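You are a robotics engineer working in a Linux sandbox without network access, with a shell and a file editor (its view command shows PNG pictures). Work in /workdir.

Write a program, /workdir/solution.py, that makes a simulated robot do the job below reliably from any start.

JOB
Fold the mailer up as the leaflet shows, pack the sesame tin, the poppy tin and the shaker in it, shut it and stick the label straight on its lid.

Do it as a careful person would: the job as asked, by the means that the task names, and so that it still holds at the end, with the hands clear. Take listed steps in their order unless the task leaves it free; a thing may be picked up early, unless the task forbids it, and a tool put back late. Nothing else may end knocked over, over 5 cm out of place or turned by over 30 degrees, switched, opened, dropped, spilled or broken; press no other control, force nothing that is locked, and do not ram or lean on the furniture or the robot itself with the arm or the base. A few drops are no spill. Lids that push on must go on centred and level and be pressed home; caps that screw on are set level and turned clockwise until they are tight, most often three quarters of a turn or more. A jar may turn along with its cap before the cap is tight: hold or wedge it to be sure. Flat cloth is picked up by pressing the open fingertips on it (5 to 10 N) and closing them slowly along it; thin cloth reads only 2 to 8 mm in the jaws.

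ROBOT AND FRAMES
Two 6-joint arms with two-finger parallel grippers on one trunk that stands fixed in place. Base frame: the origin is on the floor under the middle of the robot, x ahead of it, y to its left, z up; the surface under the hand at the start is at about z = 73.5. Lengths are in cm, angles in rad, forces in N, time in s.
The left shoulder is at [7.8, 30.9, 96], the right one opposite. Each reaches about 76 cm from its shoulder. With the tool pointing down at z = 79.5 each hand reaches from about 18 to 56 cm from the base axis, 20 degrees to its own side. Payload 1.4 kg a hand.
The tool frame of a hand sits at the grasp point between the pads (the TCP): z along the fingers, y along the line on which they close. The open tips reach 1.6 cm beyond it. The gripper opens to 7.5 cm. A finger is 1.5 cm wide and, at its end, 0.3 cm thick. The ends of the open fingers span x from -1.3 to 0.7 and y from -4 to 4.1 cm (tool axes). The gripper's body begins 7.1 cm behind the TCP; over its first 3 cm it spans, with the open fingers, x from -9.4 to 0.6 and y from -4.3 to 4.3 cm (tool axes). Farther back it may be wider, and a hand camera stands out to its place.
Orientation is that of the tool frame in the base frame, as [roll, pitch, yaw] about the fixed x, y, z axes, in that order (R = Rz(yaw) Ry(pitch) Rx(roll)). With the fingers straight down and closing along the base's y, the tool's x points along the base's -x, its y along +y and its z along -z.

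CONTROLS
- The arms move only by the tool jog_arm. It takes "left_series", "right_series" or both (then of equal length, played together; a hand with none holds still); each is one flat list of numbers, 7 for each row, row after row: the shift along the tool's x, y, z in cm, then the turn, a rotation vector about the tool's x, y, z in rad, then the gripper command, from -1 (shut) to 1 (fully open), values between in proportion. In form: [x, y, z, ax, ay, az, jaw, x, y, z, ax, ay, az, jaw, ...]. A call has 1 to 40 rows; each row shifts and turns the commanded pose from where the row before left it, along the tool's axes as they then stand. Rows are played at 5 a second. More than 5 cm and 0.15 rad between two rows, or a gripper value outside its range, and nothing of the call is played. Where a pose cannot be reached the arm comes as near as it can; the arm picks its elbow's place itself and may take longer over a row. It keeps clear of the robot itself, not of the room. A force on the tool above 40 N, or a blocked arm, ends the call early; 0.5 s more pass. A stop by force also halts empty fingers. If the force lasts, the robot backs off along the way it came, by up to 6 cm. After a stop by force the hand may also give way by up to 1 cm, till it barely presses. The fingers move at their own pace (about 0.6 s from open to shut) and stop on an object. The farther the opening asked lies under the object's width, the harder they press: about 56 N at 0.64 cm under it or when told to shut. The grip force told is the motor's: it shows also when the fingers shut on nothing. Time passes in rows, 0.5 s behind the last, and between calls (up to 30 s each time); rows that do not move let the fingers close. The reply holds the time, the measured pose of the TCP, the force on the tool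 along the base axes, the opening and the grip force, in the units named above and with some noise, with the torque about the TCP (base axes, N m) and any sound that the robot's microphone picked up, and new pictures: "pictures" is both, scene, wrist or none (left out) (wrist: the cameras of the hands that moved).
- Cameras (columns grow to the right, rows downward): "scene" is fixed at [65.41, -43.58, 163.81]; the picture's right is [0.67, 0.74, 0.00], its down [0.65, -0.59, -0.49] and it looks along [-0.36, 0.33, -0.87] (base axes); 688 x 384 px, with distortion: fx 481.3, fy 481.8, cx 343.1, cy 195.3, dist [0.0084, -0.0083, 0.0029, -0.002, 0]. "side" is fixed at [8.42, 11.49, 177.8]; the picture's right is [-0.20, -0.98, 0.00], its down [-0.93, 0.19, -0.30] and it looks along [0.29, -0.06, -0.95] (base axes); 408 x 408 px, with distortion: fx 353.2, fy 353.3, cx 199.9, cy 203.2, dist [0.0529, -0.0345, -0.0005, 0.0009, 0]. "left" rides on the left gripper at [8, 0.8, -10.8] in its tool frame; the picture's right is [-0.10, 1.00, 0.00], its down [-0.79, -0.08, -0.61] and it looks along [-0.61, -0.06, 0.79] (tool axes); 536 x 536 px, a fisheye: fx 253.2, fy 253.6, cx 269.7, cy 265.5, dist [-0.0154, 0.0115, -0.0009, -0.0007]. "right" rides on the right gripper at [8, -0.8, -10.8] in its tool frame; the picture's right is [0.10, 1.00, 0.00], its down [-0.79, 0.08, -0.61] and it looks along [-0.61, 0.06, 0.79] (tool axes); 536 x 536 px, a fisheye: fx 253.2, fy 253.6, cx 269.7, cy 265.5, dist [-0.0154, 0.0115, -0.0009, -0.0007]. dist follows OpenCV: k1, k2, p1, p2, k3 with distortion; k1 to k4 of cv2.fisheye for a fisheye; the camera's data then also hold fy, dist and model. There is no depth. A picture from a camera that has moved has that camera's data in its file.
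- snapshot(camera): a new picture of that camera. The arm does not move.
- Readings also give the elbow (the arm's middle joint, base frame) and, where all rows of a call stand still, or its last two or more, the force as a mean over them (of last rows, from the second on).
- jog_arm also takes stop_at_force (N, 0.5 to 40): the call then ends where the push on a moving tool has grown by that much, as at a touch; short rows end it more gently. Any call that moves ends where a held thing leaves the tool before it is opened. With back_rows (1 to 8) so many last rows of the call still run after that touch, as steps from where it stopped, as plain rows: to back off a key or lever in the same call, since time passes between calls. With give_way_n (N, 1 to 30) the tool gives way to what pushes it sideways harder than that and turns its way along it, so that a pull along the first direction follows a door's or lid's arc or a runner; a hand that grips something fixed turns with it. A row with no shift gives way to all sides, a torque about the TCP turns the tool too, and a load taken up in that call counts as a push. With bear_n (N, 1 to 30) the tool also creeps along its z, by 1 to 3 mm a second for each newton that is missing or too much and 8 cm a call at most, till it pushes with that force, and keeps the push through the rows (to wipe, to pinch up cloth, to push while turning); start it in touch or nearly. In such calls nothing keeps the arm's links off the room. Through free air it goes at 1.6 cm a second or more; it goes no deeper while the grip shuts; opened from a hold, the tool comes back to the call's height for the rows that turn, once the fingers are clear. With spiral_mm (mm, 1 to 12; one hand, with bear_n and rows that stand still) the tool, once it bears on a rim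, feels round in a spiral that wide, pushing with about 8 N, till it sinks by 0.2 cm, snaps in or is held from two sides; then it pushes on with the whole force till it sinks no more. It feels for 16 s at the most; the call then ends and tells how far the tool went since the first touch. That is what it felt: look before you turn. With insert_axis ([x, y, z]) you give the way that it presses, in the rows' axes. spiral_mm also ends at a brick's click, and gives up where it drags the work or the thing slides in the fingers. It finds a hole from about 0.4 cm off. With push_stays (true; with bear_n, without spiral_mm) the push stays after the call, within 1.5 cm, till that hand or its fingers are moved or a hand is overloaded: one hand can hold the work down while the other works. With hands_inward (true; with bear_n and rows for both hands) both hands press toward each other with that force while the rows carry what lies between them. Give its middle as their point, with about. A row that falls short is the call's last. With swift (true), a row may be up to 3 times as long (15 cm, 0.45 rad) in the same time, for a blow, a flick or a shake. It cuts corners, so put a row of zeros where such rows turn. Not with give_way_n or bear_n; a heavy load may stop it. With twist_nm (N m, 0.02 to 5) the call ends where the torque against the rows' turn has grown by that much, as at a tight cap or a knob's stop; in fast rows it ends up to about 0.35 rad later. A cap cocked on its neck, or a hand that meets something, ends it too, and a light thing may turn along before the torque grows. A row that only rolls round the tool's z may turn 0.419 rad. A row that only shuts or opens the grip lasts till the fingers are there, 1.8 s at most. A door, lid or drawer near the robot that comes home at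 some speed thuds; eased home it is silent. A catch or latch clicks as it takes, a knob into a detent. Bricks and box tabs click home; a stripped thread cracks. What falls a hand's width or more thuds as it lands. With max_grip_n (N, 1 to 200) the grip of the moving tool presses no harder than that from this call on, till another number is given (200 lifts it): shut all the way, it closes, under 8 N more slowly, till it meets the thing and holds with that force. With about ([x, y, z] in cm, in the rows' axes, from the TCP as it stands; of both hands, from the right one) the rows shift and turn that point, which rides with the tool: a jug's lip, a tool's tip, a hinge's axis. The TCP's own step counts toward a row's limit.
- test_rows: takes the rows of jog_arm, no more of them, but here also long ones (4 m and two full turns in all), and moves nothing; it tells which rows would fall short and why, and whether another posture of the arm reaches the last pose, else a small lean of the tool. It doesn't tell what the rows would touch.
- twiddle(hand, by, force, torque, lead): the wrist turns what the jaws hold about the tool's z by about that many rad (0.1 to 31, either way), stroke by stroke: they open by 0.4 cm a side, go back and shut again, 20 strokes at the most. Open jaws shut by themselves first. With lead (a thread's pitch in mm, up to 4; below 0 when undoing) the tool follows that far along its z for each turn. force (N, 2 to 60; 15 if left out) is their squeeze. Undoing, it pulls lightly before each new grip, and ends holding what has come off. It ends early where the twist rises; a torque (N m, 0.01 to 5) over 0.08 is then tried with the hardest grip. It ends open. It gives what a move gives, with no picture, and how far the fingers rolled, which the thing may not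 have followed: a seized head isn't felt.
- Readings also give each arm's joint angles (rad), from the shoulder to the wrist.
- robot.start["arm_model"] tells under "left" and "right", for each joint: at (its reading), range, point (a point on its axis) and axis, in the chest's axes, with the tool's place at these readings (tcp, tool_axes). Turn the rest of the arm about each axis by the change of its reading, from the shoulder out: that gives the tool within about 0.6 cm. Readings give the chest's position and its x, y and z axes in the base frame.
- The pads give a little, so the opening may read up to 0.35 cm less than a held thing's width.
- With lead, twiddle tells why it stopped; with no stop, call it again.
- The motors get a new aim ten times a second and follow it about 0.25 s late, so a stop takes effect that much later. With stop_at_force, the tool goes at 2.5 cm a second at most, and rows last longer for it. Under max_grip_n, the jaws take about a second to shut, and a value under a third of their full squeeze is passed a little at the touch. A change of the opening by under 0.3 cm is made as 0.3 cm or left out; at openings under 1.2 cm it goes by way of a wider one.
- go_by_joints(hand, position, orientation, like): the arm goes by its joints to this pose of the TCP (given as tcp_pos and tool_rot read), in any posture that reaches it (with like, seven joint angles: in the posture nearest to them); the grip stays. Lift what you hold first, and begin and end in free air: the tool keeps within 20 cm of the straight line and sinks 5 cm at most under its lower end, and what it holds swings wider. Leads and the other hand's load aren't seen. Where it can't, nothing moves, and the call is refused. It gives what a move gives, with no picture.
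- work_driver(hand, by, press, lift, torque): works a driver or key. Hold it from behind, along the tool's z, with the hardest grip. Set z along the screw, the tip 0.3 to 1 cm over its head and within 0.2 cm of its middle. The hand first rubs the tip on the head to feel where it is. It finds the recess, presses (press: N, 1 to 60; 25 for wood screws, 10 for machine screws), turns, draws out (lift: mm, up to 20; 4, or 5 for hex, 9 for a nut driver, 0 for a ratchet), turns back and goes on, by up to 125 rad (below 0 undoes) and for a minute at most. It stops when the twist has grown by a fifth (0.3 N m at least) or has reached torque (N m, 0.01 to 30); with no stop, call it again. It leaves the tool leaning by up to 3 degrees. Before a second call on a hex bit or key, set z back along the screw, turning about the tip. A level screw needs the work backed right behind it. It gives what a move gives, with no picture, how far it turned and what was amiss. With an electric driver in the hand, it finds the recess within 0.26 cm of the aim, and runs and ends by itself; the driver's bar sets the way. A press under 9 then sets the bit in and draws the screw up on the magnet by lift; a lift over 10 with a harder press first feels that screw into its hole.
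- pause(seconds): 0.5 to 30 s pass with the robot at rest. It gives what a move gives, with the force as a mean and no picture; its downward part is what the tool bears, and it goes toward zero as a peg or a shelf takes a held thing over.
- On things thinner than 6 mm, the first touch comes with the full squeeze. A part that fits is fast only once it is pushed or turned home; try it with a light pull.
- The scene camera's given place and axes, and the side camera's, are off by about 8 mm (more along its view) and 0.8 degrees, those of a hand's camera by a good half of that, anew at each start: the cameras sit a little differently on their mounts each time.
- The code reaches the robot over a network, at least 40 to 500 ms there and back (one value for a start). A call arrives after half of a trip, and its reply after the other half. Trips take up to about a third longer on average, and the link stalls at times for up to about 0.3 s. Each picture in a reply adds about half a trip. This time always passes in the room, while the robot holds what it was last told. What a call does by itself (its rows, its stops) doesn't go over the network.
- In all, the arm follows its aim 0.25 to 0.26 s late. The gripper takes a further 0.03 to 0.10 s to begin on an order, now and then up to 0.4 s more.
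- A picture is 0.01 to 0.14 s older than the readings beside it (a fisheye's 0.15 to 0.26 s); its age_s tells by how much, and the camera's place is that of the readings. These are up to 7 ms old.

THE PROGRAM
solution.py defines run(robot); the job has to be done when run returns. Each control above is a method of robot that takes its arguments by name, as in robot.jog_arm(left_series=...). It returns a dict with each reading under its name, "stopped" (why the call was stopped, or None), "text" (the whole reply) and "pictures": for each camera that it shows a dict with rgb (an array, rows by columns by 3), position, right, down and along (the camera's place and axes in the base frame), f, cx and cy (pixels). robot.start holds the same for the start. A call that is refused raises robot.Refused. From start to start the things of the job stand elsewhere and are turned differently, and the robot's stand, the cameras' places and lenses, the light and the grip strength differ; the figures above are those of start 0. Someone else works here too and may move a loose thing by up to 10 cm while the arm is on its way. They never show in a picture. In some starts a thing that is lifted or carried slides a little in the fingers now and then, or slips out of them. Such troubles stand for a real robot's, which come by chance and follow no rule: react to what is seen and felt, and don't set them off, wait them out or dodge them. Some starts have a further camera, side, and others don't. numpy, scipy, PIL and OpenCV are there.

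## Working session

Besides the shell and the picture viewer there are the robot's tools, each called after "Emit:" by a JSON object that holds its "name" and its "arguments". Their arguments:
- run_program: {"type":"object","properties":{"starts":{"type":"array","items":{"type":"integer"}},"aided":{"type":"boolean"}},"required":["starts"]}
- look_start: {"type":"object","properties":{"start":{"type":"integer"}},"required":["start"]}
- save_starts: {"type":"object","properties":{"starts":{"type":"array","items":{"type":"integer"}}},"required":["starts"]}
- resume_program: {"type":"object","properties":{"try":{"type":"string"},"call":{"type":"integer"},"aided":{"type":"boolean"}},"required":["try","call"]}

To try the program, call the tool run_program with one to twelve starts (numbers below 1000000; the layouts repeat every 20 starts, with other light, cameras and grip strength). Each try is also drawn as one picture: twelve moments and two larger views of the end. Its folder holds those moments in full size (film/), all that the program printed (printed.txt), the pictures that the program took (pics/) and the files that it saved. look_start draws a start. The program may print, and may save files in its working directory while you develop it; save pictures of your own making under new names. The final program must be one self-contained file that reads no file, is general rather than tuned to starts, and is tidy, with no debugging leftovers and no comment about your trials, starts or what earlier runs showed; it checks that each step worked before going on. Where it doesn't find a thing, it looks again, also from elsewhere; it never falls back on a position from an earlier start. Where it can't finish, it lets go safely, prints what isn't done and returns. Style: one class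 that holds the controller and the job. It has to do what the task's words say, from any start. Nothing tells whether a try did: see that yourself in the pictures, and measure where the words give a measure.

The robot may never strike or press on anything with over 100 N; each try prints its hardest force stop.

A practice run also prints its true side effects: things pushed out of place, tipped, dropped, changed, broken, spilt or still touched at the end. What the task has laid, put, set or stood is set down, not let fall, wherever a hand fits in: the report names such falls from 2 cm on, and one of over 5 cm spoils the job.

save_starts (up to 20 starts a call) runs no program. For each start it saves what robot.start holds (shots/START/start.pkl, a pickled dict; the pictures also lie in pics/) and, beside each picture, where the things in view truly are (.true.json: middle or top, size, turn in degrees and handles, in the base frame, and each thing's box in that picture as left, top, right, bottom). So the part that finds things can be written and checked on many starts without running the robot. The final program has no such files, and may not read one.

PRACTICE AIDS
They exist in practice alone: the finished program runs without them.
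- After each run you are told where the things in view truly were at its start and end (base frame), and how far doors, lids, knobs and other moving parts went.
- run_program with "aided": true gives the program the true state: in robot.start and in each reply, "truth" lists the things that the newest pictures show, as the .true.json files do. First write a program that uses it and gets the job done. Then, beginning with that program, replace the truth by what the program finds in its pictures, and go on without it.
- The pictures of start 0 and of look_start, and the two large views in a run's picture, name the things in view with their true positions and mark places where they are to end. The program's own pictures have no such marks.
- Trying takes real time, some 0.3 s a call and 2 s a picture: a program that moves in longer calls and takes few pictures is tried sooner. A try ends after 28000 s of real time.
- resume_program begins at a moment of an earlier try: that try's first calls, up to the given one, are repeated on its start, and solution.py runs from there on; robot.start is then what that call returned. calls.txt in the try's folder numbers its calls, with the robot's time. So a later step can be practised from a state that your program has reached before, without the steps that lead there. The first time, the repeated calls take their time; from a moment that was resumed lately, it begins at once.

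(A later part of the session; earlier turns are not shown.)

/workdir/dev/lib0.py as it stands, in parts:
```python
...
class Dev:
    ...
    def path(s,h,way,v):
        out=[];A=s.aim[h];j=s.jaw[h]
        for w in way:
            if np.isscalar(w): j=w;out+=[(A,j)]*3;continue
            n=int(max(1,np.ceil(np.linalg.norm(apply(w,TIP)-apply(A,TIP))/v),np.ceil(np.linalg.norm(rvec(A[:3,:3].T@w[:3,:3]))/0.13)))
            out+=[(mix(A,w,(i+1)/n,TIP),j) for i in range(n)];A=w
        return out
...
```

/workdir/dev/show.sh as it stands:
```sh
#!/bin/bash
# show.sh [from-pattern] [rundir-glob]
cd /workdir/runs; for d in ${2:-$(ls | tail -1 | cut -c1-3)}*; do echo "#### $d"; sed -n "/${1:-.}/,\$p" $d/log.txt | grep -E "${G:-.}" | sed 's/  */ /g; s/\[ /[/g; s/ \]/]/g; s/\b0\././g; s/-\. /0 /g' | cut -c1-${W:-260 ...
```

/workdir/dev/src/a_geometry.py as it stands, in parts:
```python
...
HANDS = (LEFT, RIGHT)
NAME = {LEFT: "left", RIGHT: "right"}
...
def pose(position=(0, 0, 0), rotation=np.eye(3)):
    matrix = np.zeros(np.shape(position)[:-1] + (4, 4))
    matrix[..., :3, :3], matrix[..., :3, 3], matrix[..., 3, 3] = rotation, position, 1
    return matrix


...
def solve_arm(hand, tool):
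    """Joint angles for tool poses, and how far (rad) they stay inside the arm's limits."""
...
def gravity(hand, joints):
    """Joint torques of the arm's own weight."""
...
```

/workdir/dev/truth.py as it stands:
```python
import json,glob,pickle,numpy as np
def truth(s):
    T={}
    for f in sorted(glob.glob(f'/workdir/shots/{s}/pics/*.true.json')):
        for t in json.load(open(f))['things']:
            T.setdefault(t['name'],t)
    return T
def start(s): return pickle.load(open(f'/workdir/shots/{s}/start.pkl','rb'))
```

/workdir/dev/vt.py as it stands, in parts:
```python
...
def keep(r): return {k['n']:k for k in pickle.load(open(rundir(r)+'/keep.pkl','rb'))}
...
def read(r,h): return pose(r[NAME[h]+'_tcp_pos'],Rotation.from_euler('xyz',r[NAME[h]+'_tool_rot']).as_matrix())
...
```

```bash
cd /workdir/dev; sed -n '421,$p' src/e_job.py; cat ed.py vt.py
```

```text
                gaps = [(card.query(centres)[0] - radii).min()]
                gaps += [(np.linalg.norm(centres - [*place, TABLE + 2], axis=-1) - radii).min() - 2.8
                         for other, place in self.goods.items() if other != name]
                cost = self.crowding(script) + np.sum(np.maximum(1.5 - np.array(gaps), 0) ** 2)
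                options.append((cost + .005 * (abs(turn) + pitch), grip))
        return min(options, key=lambda option: option[0])

    def pick_up(self, name, grip, height):
        """The left hand takes a container by its sides and lifts it."""
        diameter, spot = GOODS[name][0], self.goods[name]
        self.frame = on_table(*spot)
        self.to(LEFT, 12 * Z, grip, 7.5, contact=-.4 * X)
        self.to(LEFT, 7 * Z)
        self.photograph()
        if self.rehearsal is None:
            self.require(self.find_goods([self.views[LEFT]], [name]), f"the {name} is gone")
            self.require(np.linalg.norm(self.goods[name] - spot) < 2.5, f"the {name} has moved")
        self.frame = on_table(*self.goods[name])
        self.to(LEFT, 6 * Z)
        self.to(LEFT, 2.1 * Z, speed=1.5)
        self.jaws(LEFT, diameter - 1.5)
        self.to(LEFT, (2.1 + height) * Z, speed=2)
        self.check_held(name)

    def check_held(self, name):
        self.play()
        self.require(abs(self.opening(LEFT) - GOODS[name][0]) < .8, f"the {name} isn't in the hand")

    def set_aside(self, name, swept):
        """Stand a container on a free spot to the left, from where it can be packed."""
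        diameter, start = GOODS[name][0], self.goods[name]
        others = np.array([place for other, place in self.goods.items() if other != name] + [(0, 0)])
        spots = plane((30, 57, 24, 55), 0, 1.5).reshape(-1, 3)
        rim = np.array([[4 * cos(angle), 4 * sin(angle), 0] for angle in range(0, 360, 45)])
        on_bare_table, spots = is_bare(self.table, spots[:, None] + rim).min(1) > .5, spots[:, :2]
        free = on_bare_table & (cKDTree(others).query(spots)[0] > 10) & (swept.query(spots)[0] > 5)
        self.require(free.any(), f"there is no free spot for the {name}")
        spot = min(spots[free], key=lambda spot: abs(spot[1] - 50) + .3 * abs(spot[0] - start[0]))
        grip = self.best_grip(name, start, (20, 30, 38, 45))[1]
        passes_others = cKDTree(np.linspace(start, spot, 20)).query(others)[0].min() < 9
        height = 4.3 if passes_others else 1.5
        self.pick_up(name, grip, height)
        self.frame = on_table(*spot, bearing(spot - shoulder(LEFT)[:2]) - bearing(grip[:, 2]))
        self.to(LEFT, (2.1 + height) * Z, grip, speed=2)
        self.to(LEFT, 2.1 * Z, speed=1)
        self.check_held(name)
        self.jaws(LEFT, diameter + 2)
        self.to(LEFT, 12 * Z)
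        self.goods[name] = spot
        self.look()

    def pack(self, name):
        """Stand a container in its place in the box."""
        self.make_room((41, 6, 0), self.put_in, name)
        cost, grip = self.best_grip(name, self.goods[name], (20,))
        if cost > 2:
            self.set_aside(name, cKDTree(rim_points(self.shape)[:, :2]))
            grip = self.best_grip(name, self.goods[name], (20,))[1]
        self.pick_up(name, grip, 7)
        self.put_in(name)

    def put_in(self, name):
        diameter, _, v, _ = GOODS[name]
        self.set_place(self.place())
        self.to(LEFT, [-4, 20, 10], ry(-10) @ aim(-80, 20), contact=-.4 * X)
        self.to(LEFT, [-1, v, 10], ry(-10) @ aim(-90, 20))
        self.confirm(follow=True)
        self.check_held(name)
        self.to(LEFT, [.1, v, 8])
        self.to(LEFT, [.1, v, 4], speed=2)
        self.to(LEFT, [.1, v, 2.7], speed=.7)
        self.check_held(name)
        self.jaws(LEFT, diameter + .7)
        self.to(LEFT, [.1, v, 9])
        self.to(LEFT, [-2, v, 11])
        self.to(LEFT, [-4, 20, 12], ry(-10) @ aim(-75, 20))

    def pack_all(self):
        for name in GOODS:
            for self.attempt in range(ATTEMPTS):
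                packed = self.guarded(f"pack the {name}", self.pack, name)
                self.look()
                if packed:
                    del self.goods[name]
                    break
            self.require(name not in self.goods, f"could not pack the {name}")

    # ------------------------------------------------------------ the lid

    def sweep_wing(self, grip, height):
        """One finger swings a wing in, and the jaws squeeze it against the standing lid."""
        def go(point, width, **options):
            self.to(LEFT, point, grip, width, contact=finger(width, -np.sign(grip[0, 1])), **options)

        def behind_wing(angle):
            lead = np.interp(angle, [0, 15, 60, 110], [0, 1.2, .8, 0])
            return np.array([DEPTH - lead, WING, height]) + rz(angle) @ [.6, 3.7, 0]

        go(behind_wing(-35) + 5 * Y, 0)
        go(behind_wing(-35), 0, speed=2)
        for angle in (0, 15, 45, 75, 100, 120):
            go(behind_wing(angle), max(0, 6.7 - behind_wing(angle)[0]), force=-2.3 * rz(angle) @ X, speed=1.2)
        go([3.3, 7, height], 2.9, speed=1)
        go([5.4, 6.8, height], 0)
        self.wait(4)
        self.play()
        self.require(.38 < self.opening(LEFT) < 1, "a wing didn't fold")

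    def crease_lid(self):
        """Fold both wings and the tuck flap in, and bend the lid forward."""
        grip, crease = aim(90, -48), np.array([DEPTH, 0, WALL + CARD / 2])
        self.hold_front(-2, 16)
        self.confirm(follow=True)
        self.to(LEFT, [-2, 23, 12], aim(0, 10), 0, contact=TIP)
        self.to(LEFT, [6, 20, 11], ry(-10) @ aim(90, -35))
        self.sweep_wing(grip, 11.3)
        self.to(LEFT, force=-10 * Z)
        self.jaws(RIGHT, 3)
        self.to(RIGHT, [-DEPTH, -5, 9])
        self.to(RIGHT, [-4, -20, 14], aim(90, 40), 0)
        self.confirm(follow=True)
        self.to(RIGHT, [7, -21, 15], aim(90, 50))
        self.side = RIGHT
        self.sweep_wing(aim(-90, 60), 13.5)
        self.side = LEFT
        self.wait(20)
        self.to(RIGHT, [4, -8.5, 13.5], width=5.5, contact=TIP)
        self.wait(2)
        self.to(RIGHT, [4, -13, 14])
        self.crease_flap(crease + LID * Z - 2 * Y)

        def bend(angle, spot=(-.25, 7, 5.36), **options):
            self.to(LEFT, crease + ry(-angle) @ spot, ry(-angle) @ grip, contact=TIP, **options)

        for angle in np.linspace(0, 63, 5)[1:]:
            bend(angle, force=-(4 + angle / 15) * Z)
        self.wait(16)
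        bend(50, force=-2 * Z)
        bend(32, force=-2 * Z)
        bend(32, (-1.5, 8.5, 5.8), width=5)
        self.wait(2)
        bend(32, (-1.5, 14, 8))
        self.to(LEFT, [1, 19, 15], ry(-15) @ aim(70, -25))

    def crease_flap(self, crease):
        """The right hand twists the tuck flap forward, then one finger pushes it on to the wings."""
        grip = aim(90, 45)
        self.to(RIGHT, [DEPTH, -13, 20], grip, 4)
        self.to(RIGHT, crease + 3 * Z)
        self.jaws(RIGHT, 0)
        self.play()
        self.require(self.opening(RIGHT) > .1, "the tuck flap was missed")
        for angle in (20, 45, 68):
            self.to(RIGHT, crease + 3 * ry(-angle) @ Z, ry(-angle) @ grip)
        self.wait(4)
        self.to(RIGHT, crease + ry(-58) @ [.2, 0, 3.2], width=3, contact=finger(3, -1))
        self.to(RIGHT, crease + ry(-55) @ [.2, 0, 4.3])
        for angle in (70, 85, 100, 118):
            self.to(RIGHT, crease + ry(-angle) @ [.2, 0, 4.3], width=4.5, contact=finger(4.5, -1),
                    force=-6 * ry(-angle) @ X, speed=.8)
        self.wait(10)
        for angle in (100, 70):
            self.to(RIGHT, crease + ry(-angle) @ [.8, 0, 4.3])
        self.to(RIGHT, crease + ry(-68) @ [0, -5, 9])
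        self.to(RIGHT, [-9, -16, 15], ry(-20) @ aim(90, 40), contact=TIP)

    def shut(self):
        """With the left hand as a backstop, one finger tucks the flap in and the other presses the lid."""
        crease, grip = np.array([DEPTH, 0, WALL + CARD / 2]), aim(90, 28)
        lid, flap = self.shape["lid"], self.shape["flap"]

        def on_flap(lid, flap, lean, width, push, up=0, **options):
            point = crease + LID * ry(-lid) @ Z + ry(-lid - flap) @ [CARD / 2, 0, 4] + up * Z
            self.to(RIGHT, point, ry(-lean) @ grip, width, force=push * ry(-lid - flap) @ [-1, 0, .2],
                    contact=finger(width), **options)

        def on_lid(lid, lean, width, push):
            self.to(RIGHT, crease + ry(-lid) @ [CARD / 2, 0, 7.2], ry(-lean) @ grip, width,
                    force=-push * Z, contact=finger(width, -1), speed=.45)

        self.to(LEFT, [8, 17, 13], aim(-60, 35), 0, contact=TIP)
        self.to(RIGHT, [-5, -14, 19], ry(-20) @ aim(70, 28), 6.5, contact=finger(6.5), together=True)
        self.to(LEFT, [10, 8, 12], aim(-90, 45))
        on_flap(lid, flap, 20, 6.5, 0, 4, together=True)
        self.confirm()
        on_flap(lid, flap, 20, 6.5, 0, 1)
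        on_flap((lid + 50) / 2, flap + 4, 20, 6.5, 1, speed=.7)
        on_flap(50, 72, 20, 6.5, 1.5, speed=.7)
        self.to(LEFT, [9, 0, 8])
        self.to(LEFT, [8.5, 0, 3.5])
        self.to(LEFT, [7, 0, 3.2], speed=.6)
        self.play()
        for angle, lean, push in ((85, 22, 3), (100, 25, 4.5), (116, 28, 6.5)):
            on_flap(52, angle, lean, 6, push, speed=.4)
            self.to(LEFT, force=(1.5 - push) * X, together=True)
        self.play()
        on_flap(60, 116, 30, 5.4, 6.5, speed=.4)
        on_flap(68, 116, 32, 4.6, 6.5, speed=.4)
        self.play()
        on_lid(70, 16, 5.5, 3)
        self.to(LEFT, together=True)
        on_lid(76, 14, 6.5, 3)
        on_lid(90, 14, 6.5, 12)
        self.wait(12)
        self.to(LEFT, [9, 1, 5])
        self.to(LEFT, [8, 12, 12])
        self.to(RIGHT)
        self.to(RIGHT, [-3, 0, 16])

    # ------------------------------------------------------------ the label

    def take_label(self, grip):
        """Scoop up the end of the label that overhangs the feeder, pinch it and peel it off."""
        self.frame = on_table(*self.label) @ pose(FEEDER[1, 2] * Z)
        self.to(RIGHT, [-7, 0, 6], grip, 4, contact=finger(4))
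        self.to(RIGHT, [-6.5, 0, -1.2])
        self.to(RIGHT, [-4, 0, -1.2], speed=.6)
        self.to(RIGHT, [-3, 0, .5], speed=.4)
        self.to(RIGHT, [-3, 0, .6], width=2, contact=finger(2))
        self.to(RIGHT, [-3, 0, .8], width=0, contact=TIP)
        self.wait(4)
        self.to(RIGHT, [-2.6, 0, 3], speed=.5)
        self.to(RIGHT, [-.5, 0, 6], speed=.5)
        self.to(RIGHT, [-.5, 0, 9], speed=.7)

    def lay_label(self, grip):
        """Lay the label down from its far end, hold it there, let go and press it on all over."""
        def hold_at(slope, up=0, **options):
            self.to(RIGHT, [5.1, LABEL_V, 5.85 + up] - 7.8 * ry(slope) @ X, grip, 0, contact=TIP, **options)

        def dab(u, v):
            self.to(LEFT, [u, LABEL_V + v, 7.3], aim(-100, 45), 0, contact=TIP)
            self.to(LEFT, [u, LABEL_V + v, 6], speed=.7)
            self.to(LEFT, force=-7 * Z)
            self.wait(2)

        def lift(u, v):
            self.to(LEFT)
            self.to(LEFT, [u, LABEL_V + v, 7.3])

        self.set_place(self.place())
        hold_at(51, 3)
        self.to(LEFT, [4, 12, 11], aim(-100, 45), 0, contact=TIP, together=True)
        self.confirm(follow=True)
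        hold_at(51, .6, speed=.6)
        hold_at(51, -.2, speed=.2)
        self.wait(2)
        for slope in (40, 30, 20, 12):
            hold_at(slope, speed=.4)
        dab(3.6, 0)
        lift(3.6, 0)
        dab(1.8, .7)
        self.to(RIGHT, [5.1, LABEL_V, 5.85] - 7.8 * ry(12) @ X, width=1.5, contact=finger(1.5))
        self.wait(4)
        self.to(RIGHT, [-7, LABEL_V, 7.2], speed=.4)
        self.to(RIGHT, [-10, -14, 13], aim(0, 20))
        lift(1.8, .7)
        for u in (0, -1.9, -3.7, 1.9, 3.7):
            for v in (-1.8, 1.8):
                dab(u, v)
                lift(u, v)
        self.to(LEFT, [2, 8, 13])

    def stick_label(self):
        options = []
        for heading in (90, -90):
            for pitch in (0, -10, -20):
                grip = ry(-45) @ aim(heading, pitch)
                options.append((self.crowding(self.rehearse(self.take_label, grip))
                                + self.best_place(self.rehearse(self.lay_label, grip), (44, 6, 30))[0], grip))
        grip = min(options, key=lambda option: option[0])[1]
        self.make_room((44, 6, 30), self.lay_label, grip)
        self.take_label(grip)
        self.lay_label(grip)

    # ------------------------------------------------------------ the job

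    def steps(self):
        """The job, as a list of calls."""
        ears = [("back ear", side) for side in HANDS]
        return [
            (self.survey,),
            *[(self.stage, "fold a back ear", self.fold_back_ear, (33, 3, 0), {ear: (88, 70)}, ear[1])
              for ear in ears],
            (self.stage, "raise the walls", self.raise_walls, (33, 3, 0),
             {"back": (42, 25), "front": (52, 30), "tilt": (0, -99)}),
            (self.stage, "crease the front wall", self.crease_front, (35, 4, 0),
             {"front": (82, 70), "back": (40, 0)}),
            (self.stage, "fold the front ears", self.fold_front_ears, (40, 8, 0),
             {("front ear", side): (90, 60) for side in HANDS}, LEFT, True),
            *[(self.stage, "lift a side flap", self.lift_side_flap, (40, 8, 0),
               {("outer", side): (19, 12), "back": (40, 0)}, side) for side in HANDS],
            *[(self.stage, "roll a side wall", self.roll_side_wall, (42, 8, 0),
               {**{(panel, side): (90, 60) for panel in ("outer", "top", "inner")},
                "back": (89, 75), "front": (89, 75)}, side, True) for side in HANDS],
            (self.pack_all,),
            (self.stage, "crease the lid", self.crease_lid, (41, 6, 0),
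             {"lid": (32, 20), "flap": (64, 45), **{("wing", side): (102, 60) for side in HANDS}}),
            (self.stage, "shut the lid", self.shut, (41, 6, 0), {"lid": (90, 78), "flap": (88, 70)}),
            (self.stick_label,),
            (self.look,),
        ]

    def run(self):
        try:
            for step, *arguments in self.steps():
                step(*arguments)
        except RuntimeError as trouble:
            print(f"The job is not done: {trouble}")


def run(robot):
    MailerJob(robot).run()
import glob
def sub(old,new,count=1):
    hits=[p for p in glob.glob('/workdir/dev/src/*.py')+['/workdir/dev/harness.py'] if old in open(p).read()]
    assert len(hits)==1,(hits,old[:80]);s=open(hits[0]).read();assert s.count(old)==count,(s.count(old),old[:80]);open(hits[0],'w').write(s.replace(old,new))
def redef(name,new):
    """replace a function or method"""
    import re
    for p in glob.glob('/workdir/dev/src/*.py'):
        s=open(p).read();m=re.search(r'^( *)def '+name+r'\(',s,re.M)
        if m:
            e=re.search(r'\n\n+ {0,%d}\S'%len(m[1]),s[m.start():]);end=m.start()+e.start() if e else len(s.rstrip())
            open(p,'w').write(s[:m.start()]+new.strip('\n')+s[end:] if new.strip() else s[:m.start()]+s[end:].lstrip('\n'));return
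    raise KeyError(name)
"""offline helpers"""
import pickle,glob,time,sys,os
exec(''.join(open(f).read() for f in sorted(glob.glob('/workdir/dev/src/*.py')))+open('/workdir/dev/harness.py').read())
np.set_printoptions(precision=2,suppress=True,linewidth=200)
inv=np.linalg.inv
def rundir(r): return sorted(glob.glob(f'/workdir/runs/{r}') or glob.glob(f'/workdir/runs/{r}*'))[0] if ':' not in r else '/workdir/runs/%s_start%s'%tuple(r.split(':'))
def keep(r): return {k['n']:k for k in pickle.load(open(rundir(r)+'/keep.pkl','rb'))}
def mem(r): return {n:pickle.loads(m) for n,m in pickle.load(open(rundir(r)+'/mem.pkl','rb')).items()}
def read(r,h): return pose(r[NAME[h]+'_tcp_pos'],Rotation.from_euler('xyz',r[NAME[h]+'_tool_rot']).as_matrix())
def view(k,c):
    p=k['reply']['pictures'][NAME.get(c,c)];v=make_view({**p,'rgb':cv2.imdecode(p['rgb'],1)})
    if c in HANDS: v.mount=inv(read(k['reply'],c))@v.pose;v.joints=solve_arm(c,read(k['reply'],c))[0];v.hand=c
    v.pose=k['pose'][c];return v
def draw(v,shape=None,S=400,cls=False,c=None):
    im=np.ascontiguousarray(v.rgb.clip(0,255).astype('u1')[...,::-1]) if not cls else cv2.cvtColor((v.card*100+128).astype('u1'),cv2.COLOR_GRAY2BGR)
    o=np.zeros(2);n=536
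    if not v.fisheye: n=260;o=np.clip(project(v,np.array([*(c if c is not None else [shape['x']+3,shape['y']]),78])).astype(int)-130,0,[688-n,384-n]);im=im[o[1]:o[1]+n,o[0]:o[0]+n]
    im=cv2.resize(im,(S,S),interpolation=cv2.INTER_AREA if S<n else cv2.INTER_CUBIC);f=lambda p:np.rint(((p-o+.5)*S/n-.5)*16).astype('i4')
    if shape:
        px=project(v,rim_points(shape,v.pose[:3,3]));cv2.polylines(im,np.split(f(px),RIM_STARTS),True,(0,255,255),1,cv2.LINE_AA,4)
        i,nn,off,_=match_outline(v,shape,3)
        for p in f(px[i]+nn*off[:,None]): cv2.circle(im,tuple(map(int,p)),24,(0,200,0),-1,cv2.LINE_AA,4)
    return im
def sheet(ims,n=3,f='/workdir/dev/v.png'):
    ims=list(ims);n=min(n,len(ims));ims+=[ims[0]*0]*(-len(ims)%n);cv2.imwrite(f,np.vstack([np.hstack(ims[i:i+n]) for i in range(0,len(ims),n)]))
if __name__=='__main__':
    # vt.py run[:start] 12l 12R 14s ... (capital = with model)
    ims=[]
    for a in sys.argv[1:]:
        if a[-1].isdigit(): K=keep(a);continue
        k=K[int(a[:-1])];sh=k.get('fit',k['shape']);im=draw(view(k,{'l':1,'r':-1,'s':'scene'}[a[-1].lower()]),sh if a[-1].isupper() else None,int(os.environ.get('S',400)),c=[sh['x']+3,sh['y']]);cv2.putText(im,a,(4,16),0,.5,(0,255,255),1);ims.append(im)
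    sheet(ims,int(os.environ.get('C',3)))
```

```bash
cd /workdir/dev; nproc; free -g | head -2; ls ../runs | tail -3; ls ../runs/060*; N=130 W=210 ./show.sh . 060
```

```text
2
               total        used        free      shared  buff/cache   available
Mem:               3           0           3           0           0           3
058_start16
059_start16
060_start16
calls.txt
film
film.png
keep.pkl
log.txt
mem.pkl
pics
printed.txt
solution.py
#### 060_start16
== 0 survey call 0 t 0 0
1 survey l [.8 20. 16.9] e [-.2 0 -.1] w 6.9 r [.7 -20. 16.6] e [-.3 0 -.4] w 6.9
2 survey l [-.2 12.9 11.9] e [-.2 -.1 -.1] w 6.9 r [-.1 -13.1 11.8] e [-.1 -.1 -.2] w 6.9
3 survey l [2.8 12.9 12.8] e [-.2 -.1 -.2] w 6.9 r [2.8 -13.1 13.] e [-.2 -.1 -.] w 6.9
4 survey l [9. 14.9 14.] e [0 -.1 .] w 6.9 r [8.7 -15. 13.9] e [-.3 0 -.1] w 6.9
5 survey l [8.7 13.9 12.8] e [-.3 -.1 -.2] w 6.9 r [8.7 -14. 12.8] e [-.3 0 -.2] w 6.9
6 survey l [13.8 24.9 13.9] e [-.2 -.1 -.1] w 6.9 r [13.9 -25. 13.9] e [-.1 . -.1] w 6.9 labelf=(52,-30.7,77.2,-12,0)
7 survey l [2.7 24.2 14.9] e [-.3 .2 -.1] w 6.9 r [2.7 -24. 14.9] e [-.3 . -.1] w 6.9
8 survey l [5.8 12.9 12.8] e [-.2 -.1 -.2] w 6.9 r [5.9 -13. 12.9] e [-.1 . -.1] w 6.9
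9 survey l [2.7 13. 11.9] e [-.3 0 -.1] w 6.9 r [2.7 -13.1 11.8] e [-.3 -.1 -.2] w 6.9
10 survey l [.9 20. 14.9] e [-.1 0 -.1] w 6.9 r [.9 -20. 14.9] e [-.1 0 -.1] w 6.9
 CAL [. -.8 .9 -.1 1.8 8.7 . . .1 .3 .4 .4 -.2 .4 -.2 -.1 .1 -.1] [.3 -.8 . .2 .1 .1 . . .1 .4 .4 .4 -.1 .6 -.5 -.2 . -.]
 FOUND [27.7 -1.8 1.6] [65.6 25.6] [54. 18.2] [45. 27.8] [47.9 -29.9 -12.2] [66.8 -12.] -2 True TRUE (28.3, -1.7, 1.0) (66.3, 25.2) (54.9, 18.0) (45.6, 27.9) (48.3, -29.9, 81.0, -12.0)
== 1 fold a back ear call 10 t 33 66
 PLACE [27.7 -1.8 1.6] .0 [9. 7.9 9. 4.5 7.2 9. 9. 9. 9. 9.]
11 confirm l [7.5 16.8 1.7] e [-.5 . -.3] w 4.0 r [7.5 -5.1 2.2] e [-.5 -.1 -.1] w .0
 SEE 355 .95 [27.9 -1.8 1.8] err [-.4 -.1 .8]
12 fold_back_ear l [7.7 15.6 .] e [-.3 -.2 .] w 4.1 r [7.3 -5. .5] e [-.7 . .2] w .0
13 fold_back_ear l [7.8 17.3 3.1] e [-.2 0 .1] w 4.0 r [7.4 -5.1 .5] e [-.6 -.1 .3] w .0 LBE=9
14 act l [8.1 13.4 9.] e [.1 -.1 .] w 3.0 r [7.8 -4.8 10.3] e [-.2 .2 .] w .0 LBE=91
15 look l [5.8 19.7 14.] e [0 -.1 .] w 7.0 r [4.6 -20. 14.1] e [-.2 .1 .1] w 7.0
 SEE 514 .98 [27.7 -1.8 1.6] err [-.6 -.1 .6] LBE=93~2/91
== 2 fold a back ear call 15 t 59 109
 PLACE [27.7 -1.8 1.6] .0 [9. 4.4 9. 7.9 7.2 9. 9. 9. 1.1 9.]
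16 confirm l [7.6 5. 2.1] e [-.4 . -.2] w .0 r [7.5 -16.8 1.9] e [-.5 0 -.1] w 4.0
 SEE 341 .95 [27.9 -1.7 1.7] err [-.4 . .7]
17 fold_back_ear l [7.4 5. .3] e [-.6 0 .] w .0 r [7.7 -15.4 .3] e [-.3 .4 .3] w 4.0
18 fold_back_ear l [7.5 5.1 .3] e [-.5 .1 .] w .0 r [7.7 -17.3 2.9] e [-.3 . -.1] w 4.0 RBE=8
19 act l [7.9 4.8 10.3] e [-.1 -.2 .1] w .0 r [7.8 -13.5 9.] e [-.2 . .] w 3.0 RBE=91
20 look l [5.7 19.7 14.] e [-.1 -.1 -.] w 7.0 r [4.5 -20. 13.9] e [-.2 .2 -.1] w 7.0
 SEE 537 .98 [27.8 -1.8 1.6] err [-.5 -.1 .6] RBE=92~3/91
== 3 raise the walls call 20 t 82 152
 PLACE [33. 5. .] .0 [2.1 6.1 3.8 4.3 9. 6. 9. 9. 9. 9.]
21 pick_up l [-.2 .1 6.9] e [-.2 .1 -.1] w 7.3 r [-21.2 -40. 13.9] e [-.2 .1 -.1] w 7.0
22 check_held l [-.5 . 3.2] e [-.5 . -.4] w 5.3 poppyt=(54.7,18.2,76,1)
23 check_held l [-.4 . 1.9] e [-.4 . -.2] w 5.3 poppyt=(55.1,49.4,74.7,1)
24 look l [5.6 19.9 13.9] e [-.2 .1 -.1] w 7.1 r [4.5 -20. 13.9] e [-.2 .2 -.1] w 7.0 poppyt=(55.1,49.4,74.7,0)
 SEE 532 .99 [27.7 -1.8 1.5] err [-.6 -.1 .5]
25 confirm l [1.5 12.7 2.5] e [-.5 .2 -.2] w .0 r [1.5 -12.6 2.5] e [-.5 -.1 -.3] w .0
 SEE 441 .93 [27.8 -1.9 1.7] err [-.5 -.2 .7]
26 look l [0 19.8 14.1] e [0 -.2 .1] w 7.0 r [-.4 -20.1 13.8] e [-.4 -.1 -.2] w 7.0 M=(32.3,2.9,0,0)
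 SEE 553 .99 [31.7 2.8 .1] err [-.6 -.1 .1]
 PLACE [31.7 2.8 .1] .0 [2.7 1.7 6.9 3. 9. 7.1 9. 9. 9. 9.]
27 confirm l [8.4 10.2 7.5] e [0 -.3 .] w 4.0 r [.8 -17.9 13.8] e [-.4 -.1 -.2] w 7.0
 SEE 506 .97 [31.8 2.8 .] err [-.5 -.1 .]
28 raise_walls l [8.5 10.3 2.6] e [. -.2 .1] w .2 M=(32.3,2.7,0,0)
29 raise_walls l [5.6 10.2 3.4] e [-.5 -.3 .1] w .2 r [.8 -18. 13.8] e [-.5 -.1 -.2] w 7.0 BW=80 M=(33.7,2.8,-2,0)
30 raise_walls l [8.7 10.2 2.6] e [.3 -.3 .2] w .2 r [.8 -18. 13.8] e [-.5 -.2 -.2] w 7.0 BW=38 M=(33.7,2.6,0,37)
 SEE 390 .95 [32.2 2.5 -.1] err [-1.5 -.1 -.1] tilt=38~0/?
31 raise_walls r [1.2 2.7 14.7] e [.5 .2 .6] w .2 BW=69 FW=18 M=(36.1,2.7,0,69)
32 act l [8.8 24.1 14.] e [-.2 .1 -.] w 3.0 r [9. 2.9 15.2] e [1.1 .4 .3] w .2 BW=92 FW=9 M=(40.7,2.9,0,92)
33 act l [8.8 24.1 14.] e [-.2 .1 -.] w 3.0 r [-4.6 -12.9 12.5] e [-.2 0 .] w 4.5 FW=54 M=(33.3,2.6,0,0)
34 act l [8.8 24.1 14.] e [-.2 .1 -.] w 3.0 r [-4.2 -14.9 13.2] e [-.2 .1 .2] w 4.5
35 look l [.5 20. 14.] e [-.3 0 -.] w 7.0 r [.5 -20. 13.9] e [-.3 0 -.1] w 7.0
 SEE 532 .98 [32.7 2.5 .4] err [-.6 -.1 .4] BW=44~0/92? FW=53~1/54? tilt=1~0/?
== 4 crease the front wall call 35 t 162 324
 PLACE [35. 4. -4.5] .0 [8.2 2.4 5.9 5.7 9. 9. 9. 9. 9. 9.]
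36 pick_up l [-.2 0 6.8] e [-.2 0 -.2] w 7.3 r [-11.9 -45.5 13.9] e [-.3 0 -.1] w 7.0
37 check_held l [-.5 -.1 3.4] e [-.5 -.1 -.2] w 4.2 shaker=(45.5,28,76.7,0)
38 check_held l [-.2 . 1.9] e [-.2 . -.2] w 4.2 BW=45 shaker=(44.8,49.6,75.2,1)
39 look l [.2 20. 13.9] e [-.2 0 -.1] w 7.0 r [-.4 -20.1 13.9] e [-.6 -.1 -.1] w 7.0 shaker=(44.8,49.6,75.2,0)
 SEE 528 .97 [32.7 2.5 .5] err [-.6 -.1 .5]
40 confirm l [-1.4 12.6 2.8] e [-.4 .1 .] w .0 r [-1.6 -12.6 2.7] e [-.6 -.1 -.1] w .0
 SEE 379 .92 [32.8 2.4 .6] err [-.5 -.2 .6]
41 look l [-4.1 19.8 13.9] e [-.5 .1 -.1] w 7.0 r [-1. -20.2 13.9] e [-.6 -.1 -.1] w 7.0 M=(34.8,3.4,-2,0)
 SEE 502 .97 [34.3 3.3 -2.2] err [-.5 -.1 -.2]
 PLACE [34.3 3.3 -2.2] .0 [9. 1.1 6.1 5.1 9. 9. 9. 9. 9. 9.]
42 confirm l [-2.6 20.7 13.9] e [-.5 .1 -.1] w 7.0 r [-9. -1.8 8.9] e [-.5 -.3 -.2] w 5.0
 SEE 444 .95 [34.3 3.4 -2.2] err [-.5 . -.2]
43 confirm l [-2.6 20.7 13.9] e [-.5 .1 -.1] w 7.0 r [-5.8 3.3 4.7] e [.1 .8 1.] w .2 FW=81 M=(34.9,4.4,-2,3)
 SEE 195 .46 [36.4 4.1 3.7] err [1.5 -.3 5.7]
44 crease_front l [-3. 9.1 3.2] e [-.3 .1 -.1] w .0 r [-2.9 3. 3.2] e [. .5 .7] w .2 BW=40 FW=138 LFE=-5 M=(34.9,3.9,-2,0) RFE=-5
45 act l [-8.2 15.1 10.] e [-.2 .1 -.] w .0 r [-3.5 -8.2 11.8] e [-.5 -.2 -.2] w 2.5 FW=87 LFE=-12 M=(35.8,3.9,-5,0) RFE=-12
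46 look l [-2.3 19.9 13.8] e [-.2 -.1 -.2] w 7.0 r [-.8 -20. 13.9] e [-.3 . -.1] w 6.9
 SEE 586 .96 [35.1 3.8 -4.6] err [-.7 -.1 .4] FW=78~1/87? BW=39~0/40?
== 5 fold the front ears call 46 t 217 429
 PLACE [35.1 3.8 -4.6] .0 [5.1 7.6 6.2 4.7 9. 9. 9. 9. 9. 9.]
47 confirm l [-3.9 19.2 13.8] e [-.2 0 -.2] w 7.0 r [-6.1 -7.7 8.5] e [-.5 -.1 .1] w 4.6
 SEE 479 .91 [35.2 3.9 -4.5] err [-.6 . .5]
48 hold_front r [-5.8 -5. 3.2] e [-.1 0 .2] w .2 FW=89 M=(35.5,4,-5,0)
49 confirm l [-3.8 19.2 13.8] e [-.1 0 -.2] w 7.0 r [-5.8 -5. 3.2] e [-.1 . .2] w .2
 SEE 456 .92 [34.8 4.1 -4.6] err [-.7 .1 .4]
50 sweep_front_ear l [-5.1 7.7 2.7] e [.3 .7 -.3] w .6 LFE=172
51 sweep_front_ear l [-5.2 7.6 2.7] e [.2 .6 -.3] w .6 r [-5.2 -7.8 2.9] e [.2 -.8 -.1] w .6 LBE=89 M=(35.5,3.8,-6,0) RFE=172
52 act l [-3.8 16. 10.9] e [.2 0 -.1] w 5.5 r [-4.4 -16. 11.1] e [-.4 0 .1] w 5.5 LFE=103 M=(34.9,4.1,-6,0) RFE=98
53 look l [-3.5 19.7 13.9] e [-.1 -.1 -.1] w 7.0 r [-.4 -20.1 13.9] e [-.2 0 -.1] w 7.0
 SEE 532 .95 [34.2 4. -5.3] err [-.7 -.1 .7] LFE=100~7/103 RFE=90~15/98
== 6 lift a side flap call 53 t 254 511
 PLACE [34.2 4. -5.3] .0 [7.9 7.2 9. 9. 9. 9. 9. 9. 9. 9.]
54 confirm l [-5.8 5.5 8.5] e [-.2 -.1 -.] w 4.5 r [.4 -20. 13.9] e [-.2 0 -.1] w 7.0 FW=86
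 SEE 414 .89 [34.4 4. -5.4] err [-.5 -.1 .6]
55 hold_front l [-6.1 5. 2.4] e [-.4 . -.2] w .2 BW=42 FW=90 M=(34.3,4.1,-6,0)
56 act l [-5.7 5. 9.7] e [-.1 . .1] w 3.0 FW=87 LOW=21 M=(34.4,4.6,-5,0)
57 look l [-3. 19.7 14.2] e [.1 -.1 .2] w 7.0 r [.3 -20.2 14.] e [-.3 -.1 -.] w 7.0
 SEE 551 .96 [33.8 4.5 -4.9] err [-.6 -.1 .1] LOW=21~1/21 BW=41~0/42?
== 7 lift a side flap call 57 t 276 549
 PLACE [33.8 4.5 -4.9] .0 [9. 9. 6.1 5.6 9. 9. 9. 9. 9. 9.]
58 confirm l [-2.3 19.3 14.2] e [.1 -.1 .2] w 7.0 r [-6. -5.6 8.4] e [-.3 -.1 -.1] w 4.4
 SEE 498 .9 [33.7 4.6 -4.8] err [-.7 0 .2]
59 hold_front r [-6. -5.4 2.5] e [-.4 -.4 -.1] w .2 FW=89 M=(33.9,4.7,-6,0)
60 act r [-6. -5.1 9.6] e [-.3 -.1 .] w 3.0 FW=87 LOW=6 M=(33.7,4.5,-6,0) ROW=18
61 look l [-2.4 19.8 14.1] e [.1 -.1 .1] w 7.0 r [.4 -20. 13.8] e [-.5 0 -.2] w 7.0
 SEE 456 .81 [33.1 4.4 -5.2] err [-.6 -.1 .8] ROW=19~1/18 BW=41~0/42?
== 8 roll a side wall call 61 t 298 591
 PLACE [42. 8. .] .0 [7.9 4.5 3.1 8. 8.6 9. 9. 9. 9. 9.]
62 confirm l [-1.9 19.9 14.] e [. -.1 -.] w 7.0 r [-6. -5.2 8.5] e [-.3 -.2 .1] w 4.4
 SEE 443 .81 [33.1 4.6 -5.3] err [-.6 .1 .7]
63 hold_front r [-5.8 -2.5 3.1] e [-.1 . .1] w .2 FW=89 M=(33.5,4.6,-6,0)
64 look l [-3.1 19.9 14.] e [-.1 -.1 .] w 7.0 r [-3.3 -20.2 14.1] e [-.3 -.2 .1] w 7.0 M=(42.1,8.3,0,0)
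 SEE 453 .85 [41.5 8.2 -.] err [-.6 -.1 -.]
 PLACE [41.5 8.2 -.] .0 [9. 4.1 3.6 7.6 8.9 9. 9. 9. 9. 9.]
65 confirm l [-2.7 19.8 14.] e [-.1 0 .] w 7.0 r [4.5 -10.7 10.3] e [-.3 -.2 -.1] w 4.0
 SEE 404 .8 [41.4 8.3 .5] err [-.7 . .5]
66 confirm l [-2.7 19.8 14.] e [-.1 0 .] w 7.0 r [2.8 -10. 2.6] e [-.5 .5 .2] w .2 BW=84 M=(41.4,8.2,0,3) RBE=89 RFE=101
 SEE 336 .77 [40.9 8.1 -.3] err [-.5 -.1 -.3]
67 roll_side_wall l [-.3 10.8 3.8] e [-.3 -.4 .5] w 4.9 LBE=91 LIW=7 LOW=90 LWT=77 M=(41.5,8,-1,3)
68 roll_side_wall l [.7 10.2 2.6] e [.7 -.3 .7] w .8 LFE=90 LIW=112 LWT=68 M=(41.6,7.8,-1,3)
69 roll_side_wall !! heard: click, click l [-.6 10.1 .5] e [-.6 -.4 -.5] w .9 LIW=98 LWT=83 M=(41,7.9,0,1)
70 roll_side_wall l [-1. 10.3 10.1] e [0 -.2 .1] w 3.0
71 act r [-1.3 -10.5 10.1] e [-.3 0 .1] w 3.0 M=(41.2,7.8,0,0)
72 look l [-3. 19.9 14.2] e [.1 -.1 .2] w 7.0 r [-3.1 -19.9 14.2] e [-.2 .1 .2] w 7.0
 SEE 536 .98 [40.7 7.6 -.2] err [-.5 -.2 -.2] LOW=87~1/90 LWT=90~15/82 LIW=90~15/97 BW=85~0/84? FW=88~1/88?
== 9 roll a side wall call 72 t 349 701
 PLACE [42. 10. .] .0 [9. 7.5 9. 4.9 9. 9. 9. 9. 2.4 9.]
73 confirm l [-2.8 20.4 14.2] e [.1 -.1 .2] w 7.0 r [-6.1 -5.1 8.4] e [-.4 0 .] w 4.5 BW=86
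 SEE 422 .95 [40.6 7.9 -.1] err [-.6 .1 -.1]
74 hold_front r [-5.9 -2.5 3.2] e [-.2 0 .2] w .2 M=(41,7.7,0,0)
75 look l [-2.7 19.9 14.2] e [.3 -.1 .2] w 7.0 r [-3.4 -20.1 14.] e [-.4 -.1 .] w 7.0 M=(42.3,10,0,0)
 SEE 539 .99 [41.8 9.9 -.2] err [-.5 -.1 -.2]
 PLACE [41.8 9.9 -.2] .0 [9. 7.4 9. 4.7 9. 9. 9. 9. 2.3 9.]
```

```bash
cd /workdir/dev; cat t4.py; N=60 W=210 ./show.sh "== 10" 060 | head -50
```

```text
from vt import *
K=keep('060')
for n,k in K.items():
    if n>10 and (n>82 or n%5==0):
        v=view(k,1);print(n,*[np.array(find_container(v,g,(16,82,-30,64))) for g in GOODS])
for h in HANDS:
    D=np.array([solve_arm(h,k['cmd'][h])[0]-solve_arm(h,read(k['reply'],h))[0] for k in K.values()])*1e3;D=D[abs(D).max(1)<40]
    for part in np.array_split(D,3): print(h,part.mean(0).round(),part.std(0).round())
#### 060_start16
== 10 pack_all call 83 t 398 786
 PLACE [41.6 9.8 -1.8] .0 [6.3 9. 9. 9. 9. 9. 9. 9. 9. 9.]
84 pick_up l [-.1 -.2 7.] e [-.1 -.2 -.] w 7.3 r [-26.4 -35.9 13.9] e [-.3 -.3 -.1] w 7.0 M=(45.7,11.1,-22,0)
85 check_held l [-.1 -.3 6.4] e [-.1 -.3 .] w 5.2 sesame=(66.2,25,79,0)
86 check_held l [-.3 -.1 2.2] e [-.3 -.1 .1] w 5.2 BW=89 sesame=(33.8,49.2,74.7,0)
87 look l [-3.5 19.9 14.] e [.1 0 .] w 7.1 r [-2.7 -20.4 14.] e [-.3 -.3 -.] w 7.0
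 SEE 495 .96 [45. 11. -21.6] err [-.7 -.1 .4]
88 pick_up l [-.2 -.3 7.1] e [-.2 -.3 .1] w 7.4 r [5.4 -59.7 14.] e [-.3 -.3 -.] w 7.0
89 check_held l [.1 -.2 9.2] e [.1 -.2 .1] w 5.3 sesame=(33.9,49.6,81.9,0)
90 confirm l [-1.1 -6. 10.] e [-.1 -.3 -.] w 5.3 r [1.6 -22.4 14.] e [-.2 -.4 .] w 7.0 sesame=(42.2,5.6,82.7,11)
 SEE 309 .91 [45.1 11. -21.4] err [-.6 -.1 .6]
91 check_held !! the left forearm leant on something, up to 7 N l [2.7 -6.3 5.4] e [2.6 -.6 2.7] w 5.3 L=2 M=(45.8,11,-22,5) sesame=(45.9,3.8,78.2,18)
92 act !! the left forearm leant on something, up to 8 N l [-4. 20. 12.] e [0 . -.] w 6.0 M=(45.9,10.9,-21,0) sesame=(46.1,3.7,75,0)
93 look l [-10.4 17.2 13.9] e [-.3 -.3 -.1] w 7.0 r [4.4 -19.9 14.1] e [-.1 -.2 .1] w 7.0
 SEE 485 .93 [45.3 10.9 -21.7] err [-.6 0 -.7]
 PLACE [41. 6. .] .0 [9. 8.1 9. 9. 9. 9. 9. 9. 8.4 9.]
94 confirm l [-10.8 17.2 13.9] e [-.2 -.3 -.1] w 7.0 r [-6. -5.4 8.6] e [-.3 -.4 .1] w 4.4 L=0
 SEE 362 .86 [45.2 10.9 -21.8] err [-.7 . -.8]
95 hold_front r [-5.9 -2.5 3.2] e [-.2 0 .2] w .2 M=(45.8,10.9,-22,0) sesame=(45.8,3.7,75,0)
96 look l [-3.2 19.8 13.9] e [-.2 -.2 -.1] w 7.0 r [-3.2 -20.1 14.4] e [-.2 -.1 .4] w 7.0 M=(41.1,6.1,-1,0) sesame=(43.7,-.6,75,0)
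 SEE 497 .98 [40.6 5.9 -1.1] err [-.5 -.2 -.1]
 PLACE [40.6 5.9 -1.1] .0 [8.7 9. 9. 9. 9. 9. 9. 9. 9. 9.]
97 pick_up l [.1 -.4 6.9] e [.1 -.4 -.1] w 7.3 r [-16.1 -63.3 14.4] e [-.1 -.1 .4] w 7.0
98 check_held l [.2 -.5 9.] e [.2 -.5 -.1] w 5.3 poppyt=(55.2,49.2,81.8,0)
99 confirm l [-1.3 .3 9.8] e [-.3 -.1 -.2] w 5.3 r [-2.3 -20. 14.4] e [-.1 -.1 .4] w 7.0 poppyt=(39.9,6.7,82.6,10)
 SEE 328 .9 [40.6 6. -.4] err [-.5 -.1 .6]
100 check_held l [-.1 .2 2.8] e [-.2 -.2 .1] w 5.2 poppyt=(41.2,6.7,75.5,11)
101 act l [-4.1 19.8 12.] e [-.1 -.2 -.] w 6.0 M=(40.9,6.2,0,0) poppyt=(41.3,6.8,75,0)
102 look l [-3.1 19.8 14.] e [0 -.2 -.] w 6.9 r [-2.8 -20.1 14.4] e [.1 -.1 .4] w 7.0
 SEE 493 .99 [40.3 6.1 .1] err [-.6 -.1 .1]
 PLACE [40.3 6.1 .1] .0 [9. 9. 9. 9. 9. 9. 9. 9. 9. 9.]
103 pick_up l [-.1 -.3 7.1] e [-.1 -.3 .1] w 7.3 r [-3.5 -60.2 14.4] e [.1 -.1 .4] w 7.0
 FAIL pack the shaker the shaker has moved
104 let_go l [39.6 44.9 84.3] e [. -.3 .1] w 7.3 r [35.7 -14. 93.5] e [-.3 .1 .2] w 7.5
105 look l [-2.8 19.7 14.2] e [.1 -.3 .2] w 7.3 r [-3.4 -20.3 13.8] e [-.4 -.3 -.2] w 6.9
 SEE 497 .98 [40.3 6. -.2] err [-.6 -.2 -.2]
 PLACE [40.3 6. -.2] .0 [9. 9. 9. 9. 9. 9. 9. 9. 9. 9.]
106 pick_up l [0 -.1 7.] e [0 -.1 -.] w 7.3 r [-4.3 -60.6 13.8] e [-.4 -.3 -.2] w 6.9
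 FAIL pack the shaker the shaker has moved
107 let_go l [39.5 45.3 84.] e [-.1 -.3 -.1] w 7.3 r [35.2 -14.5 92.7] e [-.1 -.4 .] w 7.5
108 look l [-3.1 19.8 14.1] e [0 -.2 .1] w 7.3 r [-3.2 -20.3 13.9] e [-.3 -.3 -.1] w 6.9
 SEE 503 .98 [40.3 6. -.2] err [-.6 -.2 -.2]
 PLACE [40.3 6. -.2] .0 [9. 9. 9. 9. 9. 9. 9. 9. 9. 9.]
109 pick_up l [-.2 -.3 6.9] e [-.2 -.3 -.1] w 7.3 r [-4.2 -60.5 13.9] e [-.3 -.3 -.1] w 6.9
 FAIL pack the shaker the shaker has moved
110 let_go l [39.2 44.9 84.] e [-.2 -.3 -.] w 7.3 r [35.4 -14.2 92.9] e [0 . .1] w 7.5
111 look l [-3.1 20. 14.1] e [0 . .1] w 7.3 r [-3.3 -20.2 13.9] e [-.3 -.2 -.1] w 6.9
 SEE 499 .98 [40.3 6. -.4] err [-.6 -.2 -.4]
 PLACE [40.3 6. -.4] .0 [8.9 9. 9. 9. 9. 9. 9. 9. 9. 9.]
```

```bash
cd /workdir/dev; cat > t7.py <<'E'
from vt import *
K=keep(sys.argv[1])
for h in HANDS:
    rows=[(n,k['cmd'][h],read(k['reply'],h)) for n,k in K.items() if k['reply'][NAME[h]+'_width']>2.5 and n<88]
    def res(p,prior=True):
        W=pose(p[:3]+[28,30*h,100],Rotation.from_rotvec(p[3:6]*1e-3).as_matrix())@pose([-28,-30*h,-100])
        r=np.array([(solve_arm(h,W@c)[0]-solve_arm(h,r)[0])*1e3-p[6:] for n,c,r in rows])
        return np.r_[r.ravel()/3,p[:3]/.5,p[3:6]/10] if prior else r
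    p=least_squares(res,np.zeros(12)).x
    print(h,len(rows),p,'std',res(p,False).std(0));r0=res(np.zeros(12),False);print(' raw mean',r0.mean(0),'std',r0.std(0))
    G=np.array([gravity(h,solve_arm(h,r)[0]) for n,c,r in rows])
    for j in range(1,6): print('   j',j+1,'slope vs gravity',np.polyfit(G[:,j],r0[:,j],1),G[:,j].min().round(2),G[:,j].max().round(2))
E
python3 t7.py 060; python3 - <<'E'
import sys; sys.path.insert(0,'/workdir/dev')
from truth import *
import numpy as np
for s in (0,1,2,3,16):
    r=start(s); print(s,r['left_tcp_pos'],r['left_tool_rot'],r['right_tcp_pos'],r['right_tool_rot'])
E
```

```text
1 42 [  0.25   0.12  -0.02   4.48  10.97  -1.09  -7.19  15.71 -11.07   8.25   0.57  -4.36] std [3.5  5.69 5.75 6.47 4.8  4.07]
 raw mean [-2.73  1.08  1.55 -1.67 -0.31  1.61] std [3.64 6.09 6.4  6.78 5.03 4.01]
   j 2 slope vs gravity [ 0.9  -5.01] 5.62 11.72
   j 3 slope vs gravity [ 10.   -44.91] 3.69 5.31
   j 4 slope vs gravity [-15.08   4.77] -0.35 1.02
   j 5 slope vs gravity [-23.77   0.44] -0.15 0.29
   j 6 slope vs gravity [2.16e+15 1.61e+00] -0.0 0.0
-1 41 [ -0.04  -0.36   0.26  -2.19  -1.62   3.15  -9.35  -3.56  -5.1   10.54   3.03 -11.24] std [3.89 5.89 7.13 6.64 5.92 5.97]
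 raw mean [-2.35  7.49 -9.92  4.54  1.7  -0.7 ] std [3.14 7.26 9.23 8.12 5.58 5.17]
   j 2 slope vs gravity [  2.55 -10.35] 5.71 10.58
   j 3 slope vs gravity [-3.23  4.88] 3.61 5.12
   j 4 slope vs gravity [-10.66   8.67] -0.37 0.97
   j 5 slope vs gravity [-14.68   1.84] -0.15 0.31
   j 6 slope vs gravity [-1.75e+15 -7.08e-01] -0.0 0.0
0 [27.76, 43.99, 99.14] [3.131, 0.003, -3.14] [27.62, -18.83, 102.36] [3.135, 0.004, 3.14]
1 [36.43, 30.76, 95.01] [3.135, 0.002, -3.14] [27.2, -1.3, 95.05] [3.133, -0.004, -3.14]
2 [32.98, 52.23, 95.09] [3.117, -0.002, -3.14] [30.5, -13.63, 99.73] [3.138, 0.002, -3.142]
3 [30.81, 12.61, 95.09] [-3.138, -0.003, 3.139] [31.89, -10.06, 94.85] [3.131, 0.002, -3.142]
16 [35.22, 22.85, 94.93] [-3.124, -0.002, 3.142] [25.82, -8.64, 100.24] [3.131, 0.0, -3.138]
```

```bash
cd /workdir/dev; grep -n "cmd" lib1.py | head -20; head -c 1500 ../runs/060*/calls.txt
```

```text
48:        s.cmd={h:s.read(h) for h in HANDS};s.m=1;s.steps=[]
57:    def true(s,h): q,_=ik(h,s.read(h));e=ik(h,s.cmd[h])[0]-q-SAG;return fk(h,q+s.dq(h,q)-FLEX*(e-np.clip(e,-BAND,BAND)))
93:                    C=s.command(h,b);d=inv(s.cmd[h])@C;s.cmd[h]=C;s.now[h]=b;t=rvec(d[:3,:3]);big=max(big,np.linalg.norm(t)/.149,np.linalg.norm(d[:3,3])/4.99)
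101:                if s.r['stopped'] or h+' hand out of reach' in s.r['text']: s.cmd[h]=s.read(h);s.now[h]=dict(s.now[h],T=s.true(h),F=np.zeros(3))
119:        s.keep.append((s.n,tag,s.r,dict(s.cmd)));s.mem[s.n]=pickle.loads(pickle.dumps({k:s.__dict__[k] for k in('cal','B','cmd','now','q','drag','n','ang')}))
1 2.4 s jog_arm
2 5.2 s jog_arm
3 8.2 s jog_arm
4 11.2 s jog_arm
5 15.7 s jog_arm
6 19.9 s jog_arm
7 22.2 s jog_arm
8 25.9 s jog_arm
9 28.6 s jog_arm
10 32.9 s jog_arm
11 40.5 s jog_arm
12 44.7 s jog_arm
13 49.7 s jog_arm
14 56.8 s jog_arm
15 59.2 s jog_arm
16 63.4 s jog_arm
17 67.8 s jog_arm
18 72.7 s jog_arm
19 79.9 s jog_arm
20 82.3 s jog_arm
21 86.9 s jog_arm
22 90.3 s jog_arm
23 94.5 s jog_arm
24 100.4 s jog_arm
25 104.4 s jog_arm
26 112.3 s jog_arm
27 116.5 s jog_arm
28 119.3 s jog_arm
29 127.9 s jog_arm
30 132.3 s jog_arm
31 140.7 s jog_arm
32 149.3 s jog_arm
33 158.3 s jog_arm
34 159.1 s jog_arm
35 161.8 s jog_arm
36 167.4 s jog_arm
37 171.0 s jog_arm
38 174.2 s jog_arm
39 179.7 s jog_arm
40 183.7 s jog_arm
41 190.5 s jog_arm
42 195.5 s jog_arm
43 199.1 s jog_arm
44 204.6 s jog_arm
45 212.8 s jog_arm
46 216.8 s jog_arm
47 222.8 s jog_arm
48 226.6 s jog_arm
49 227.8 s jog_arm
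50 236.0 s jog_arm
51 243.2 s jog_arm
52 249.7 s jog_arm
53 253.9 s jog_arm
54 260.3 s jog_arm
55 263.9 s jog_arm
56 272.3 s jog_arm
57 276.3 s jog_arm
58 282.3 s jog_arm
59 285.9 s jog_arm
60 294.3 s jog_arm
61 298.1 s jog_arm
62 304.3 s jog_arm
63 307.9 s jog_arm
64 316.5 s jog_arm
65 320.0 s jog_arm
66 325.2 s jog_arm
67 334.7 s jog_arm
68 338.2 s jog_arm
69 340.6 s jog_arm
70 344.0 s jog_arm
71 347.2 s jog_arm
72 349.1 s jog_arm
73 356.4 s jog_arm
74 359.6 s jog_arm
75 366.6 s jog_arm
76 369.6 s jog_arm
77 374.2 s jog_arm
78 383.6 s jog_arm
79 387.2 s jog_arm
80 389.6 s jog_arm
81 393.1 s jog_
```

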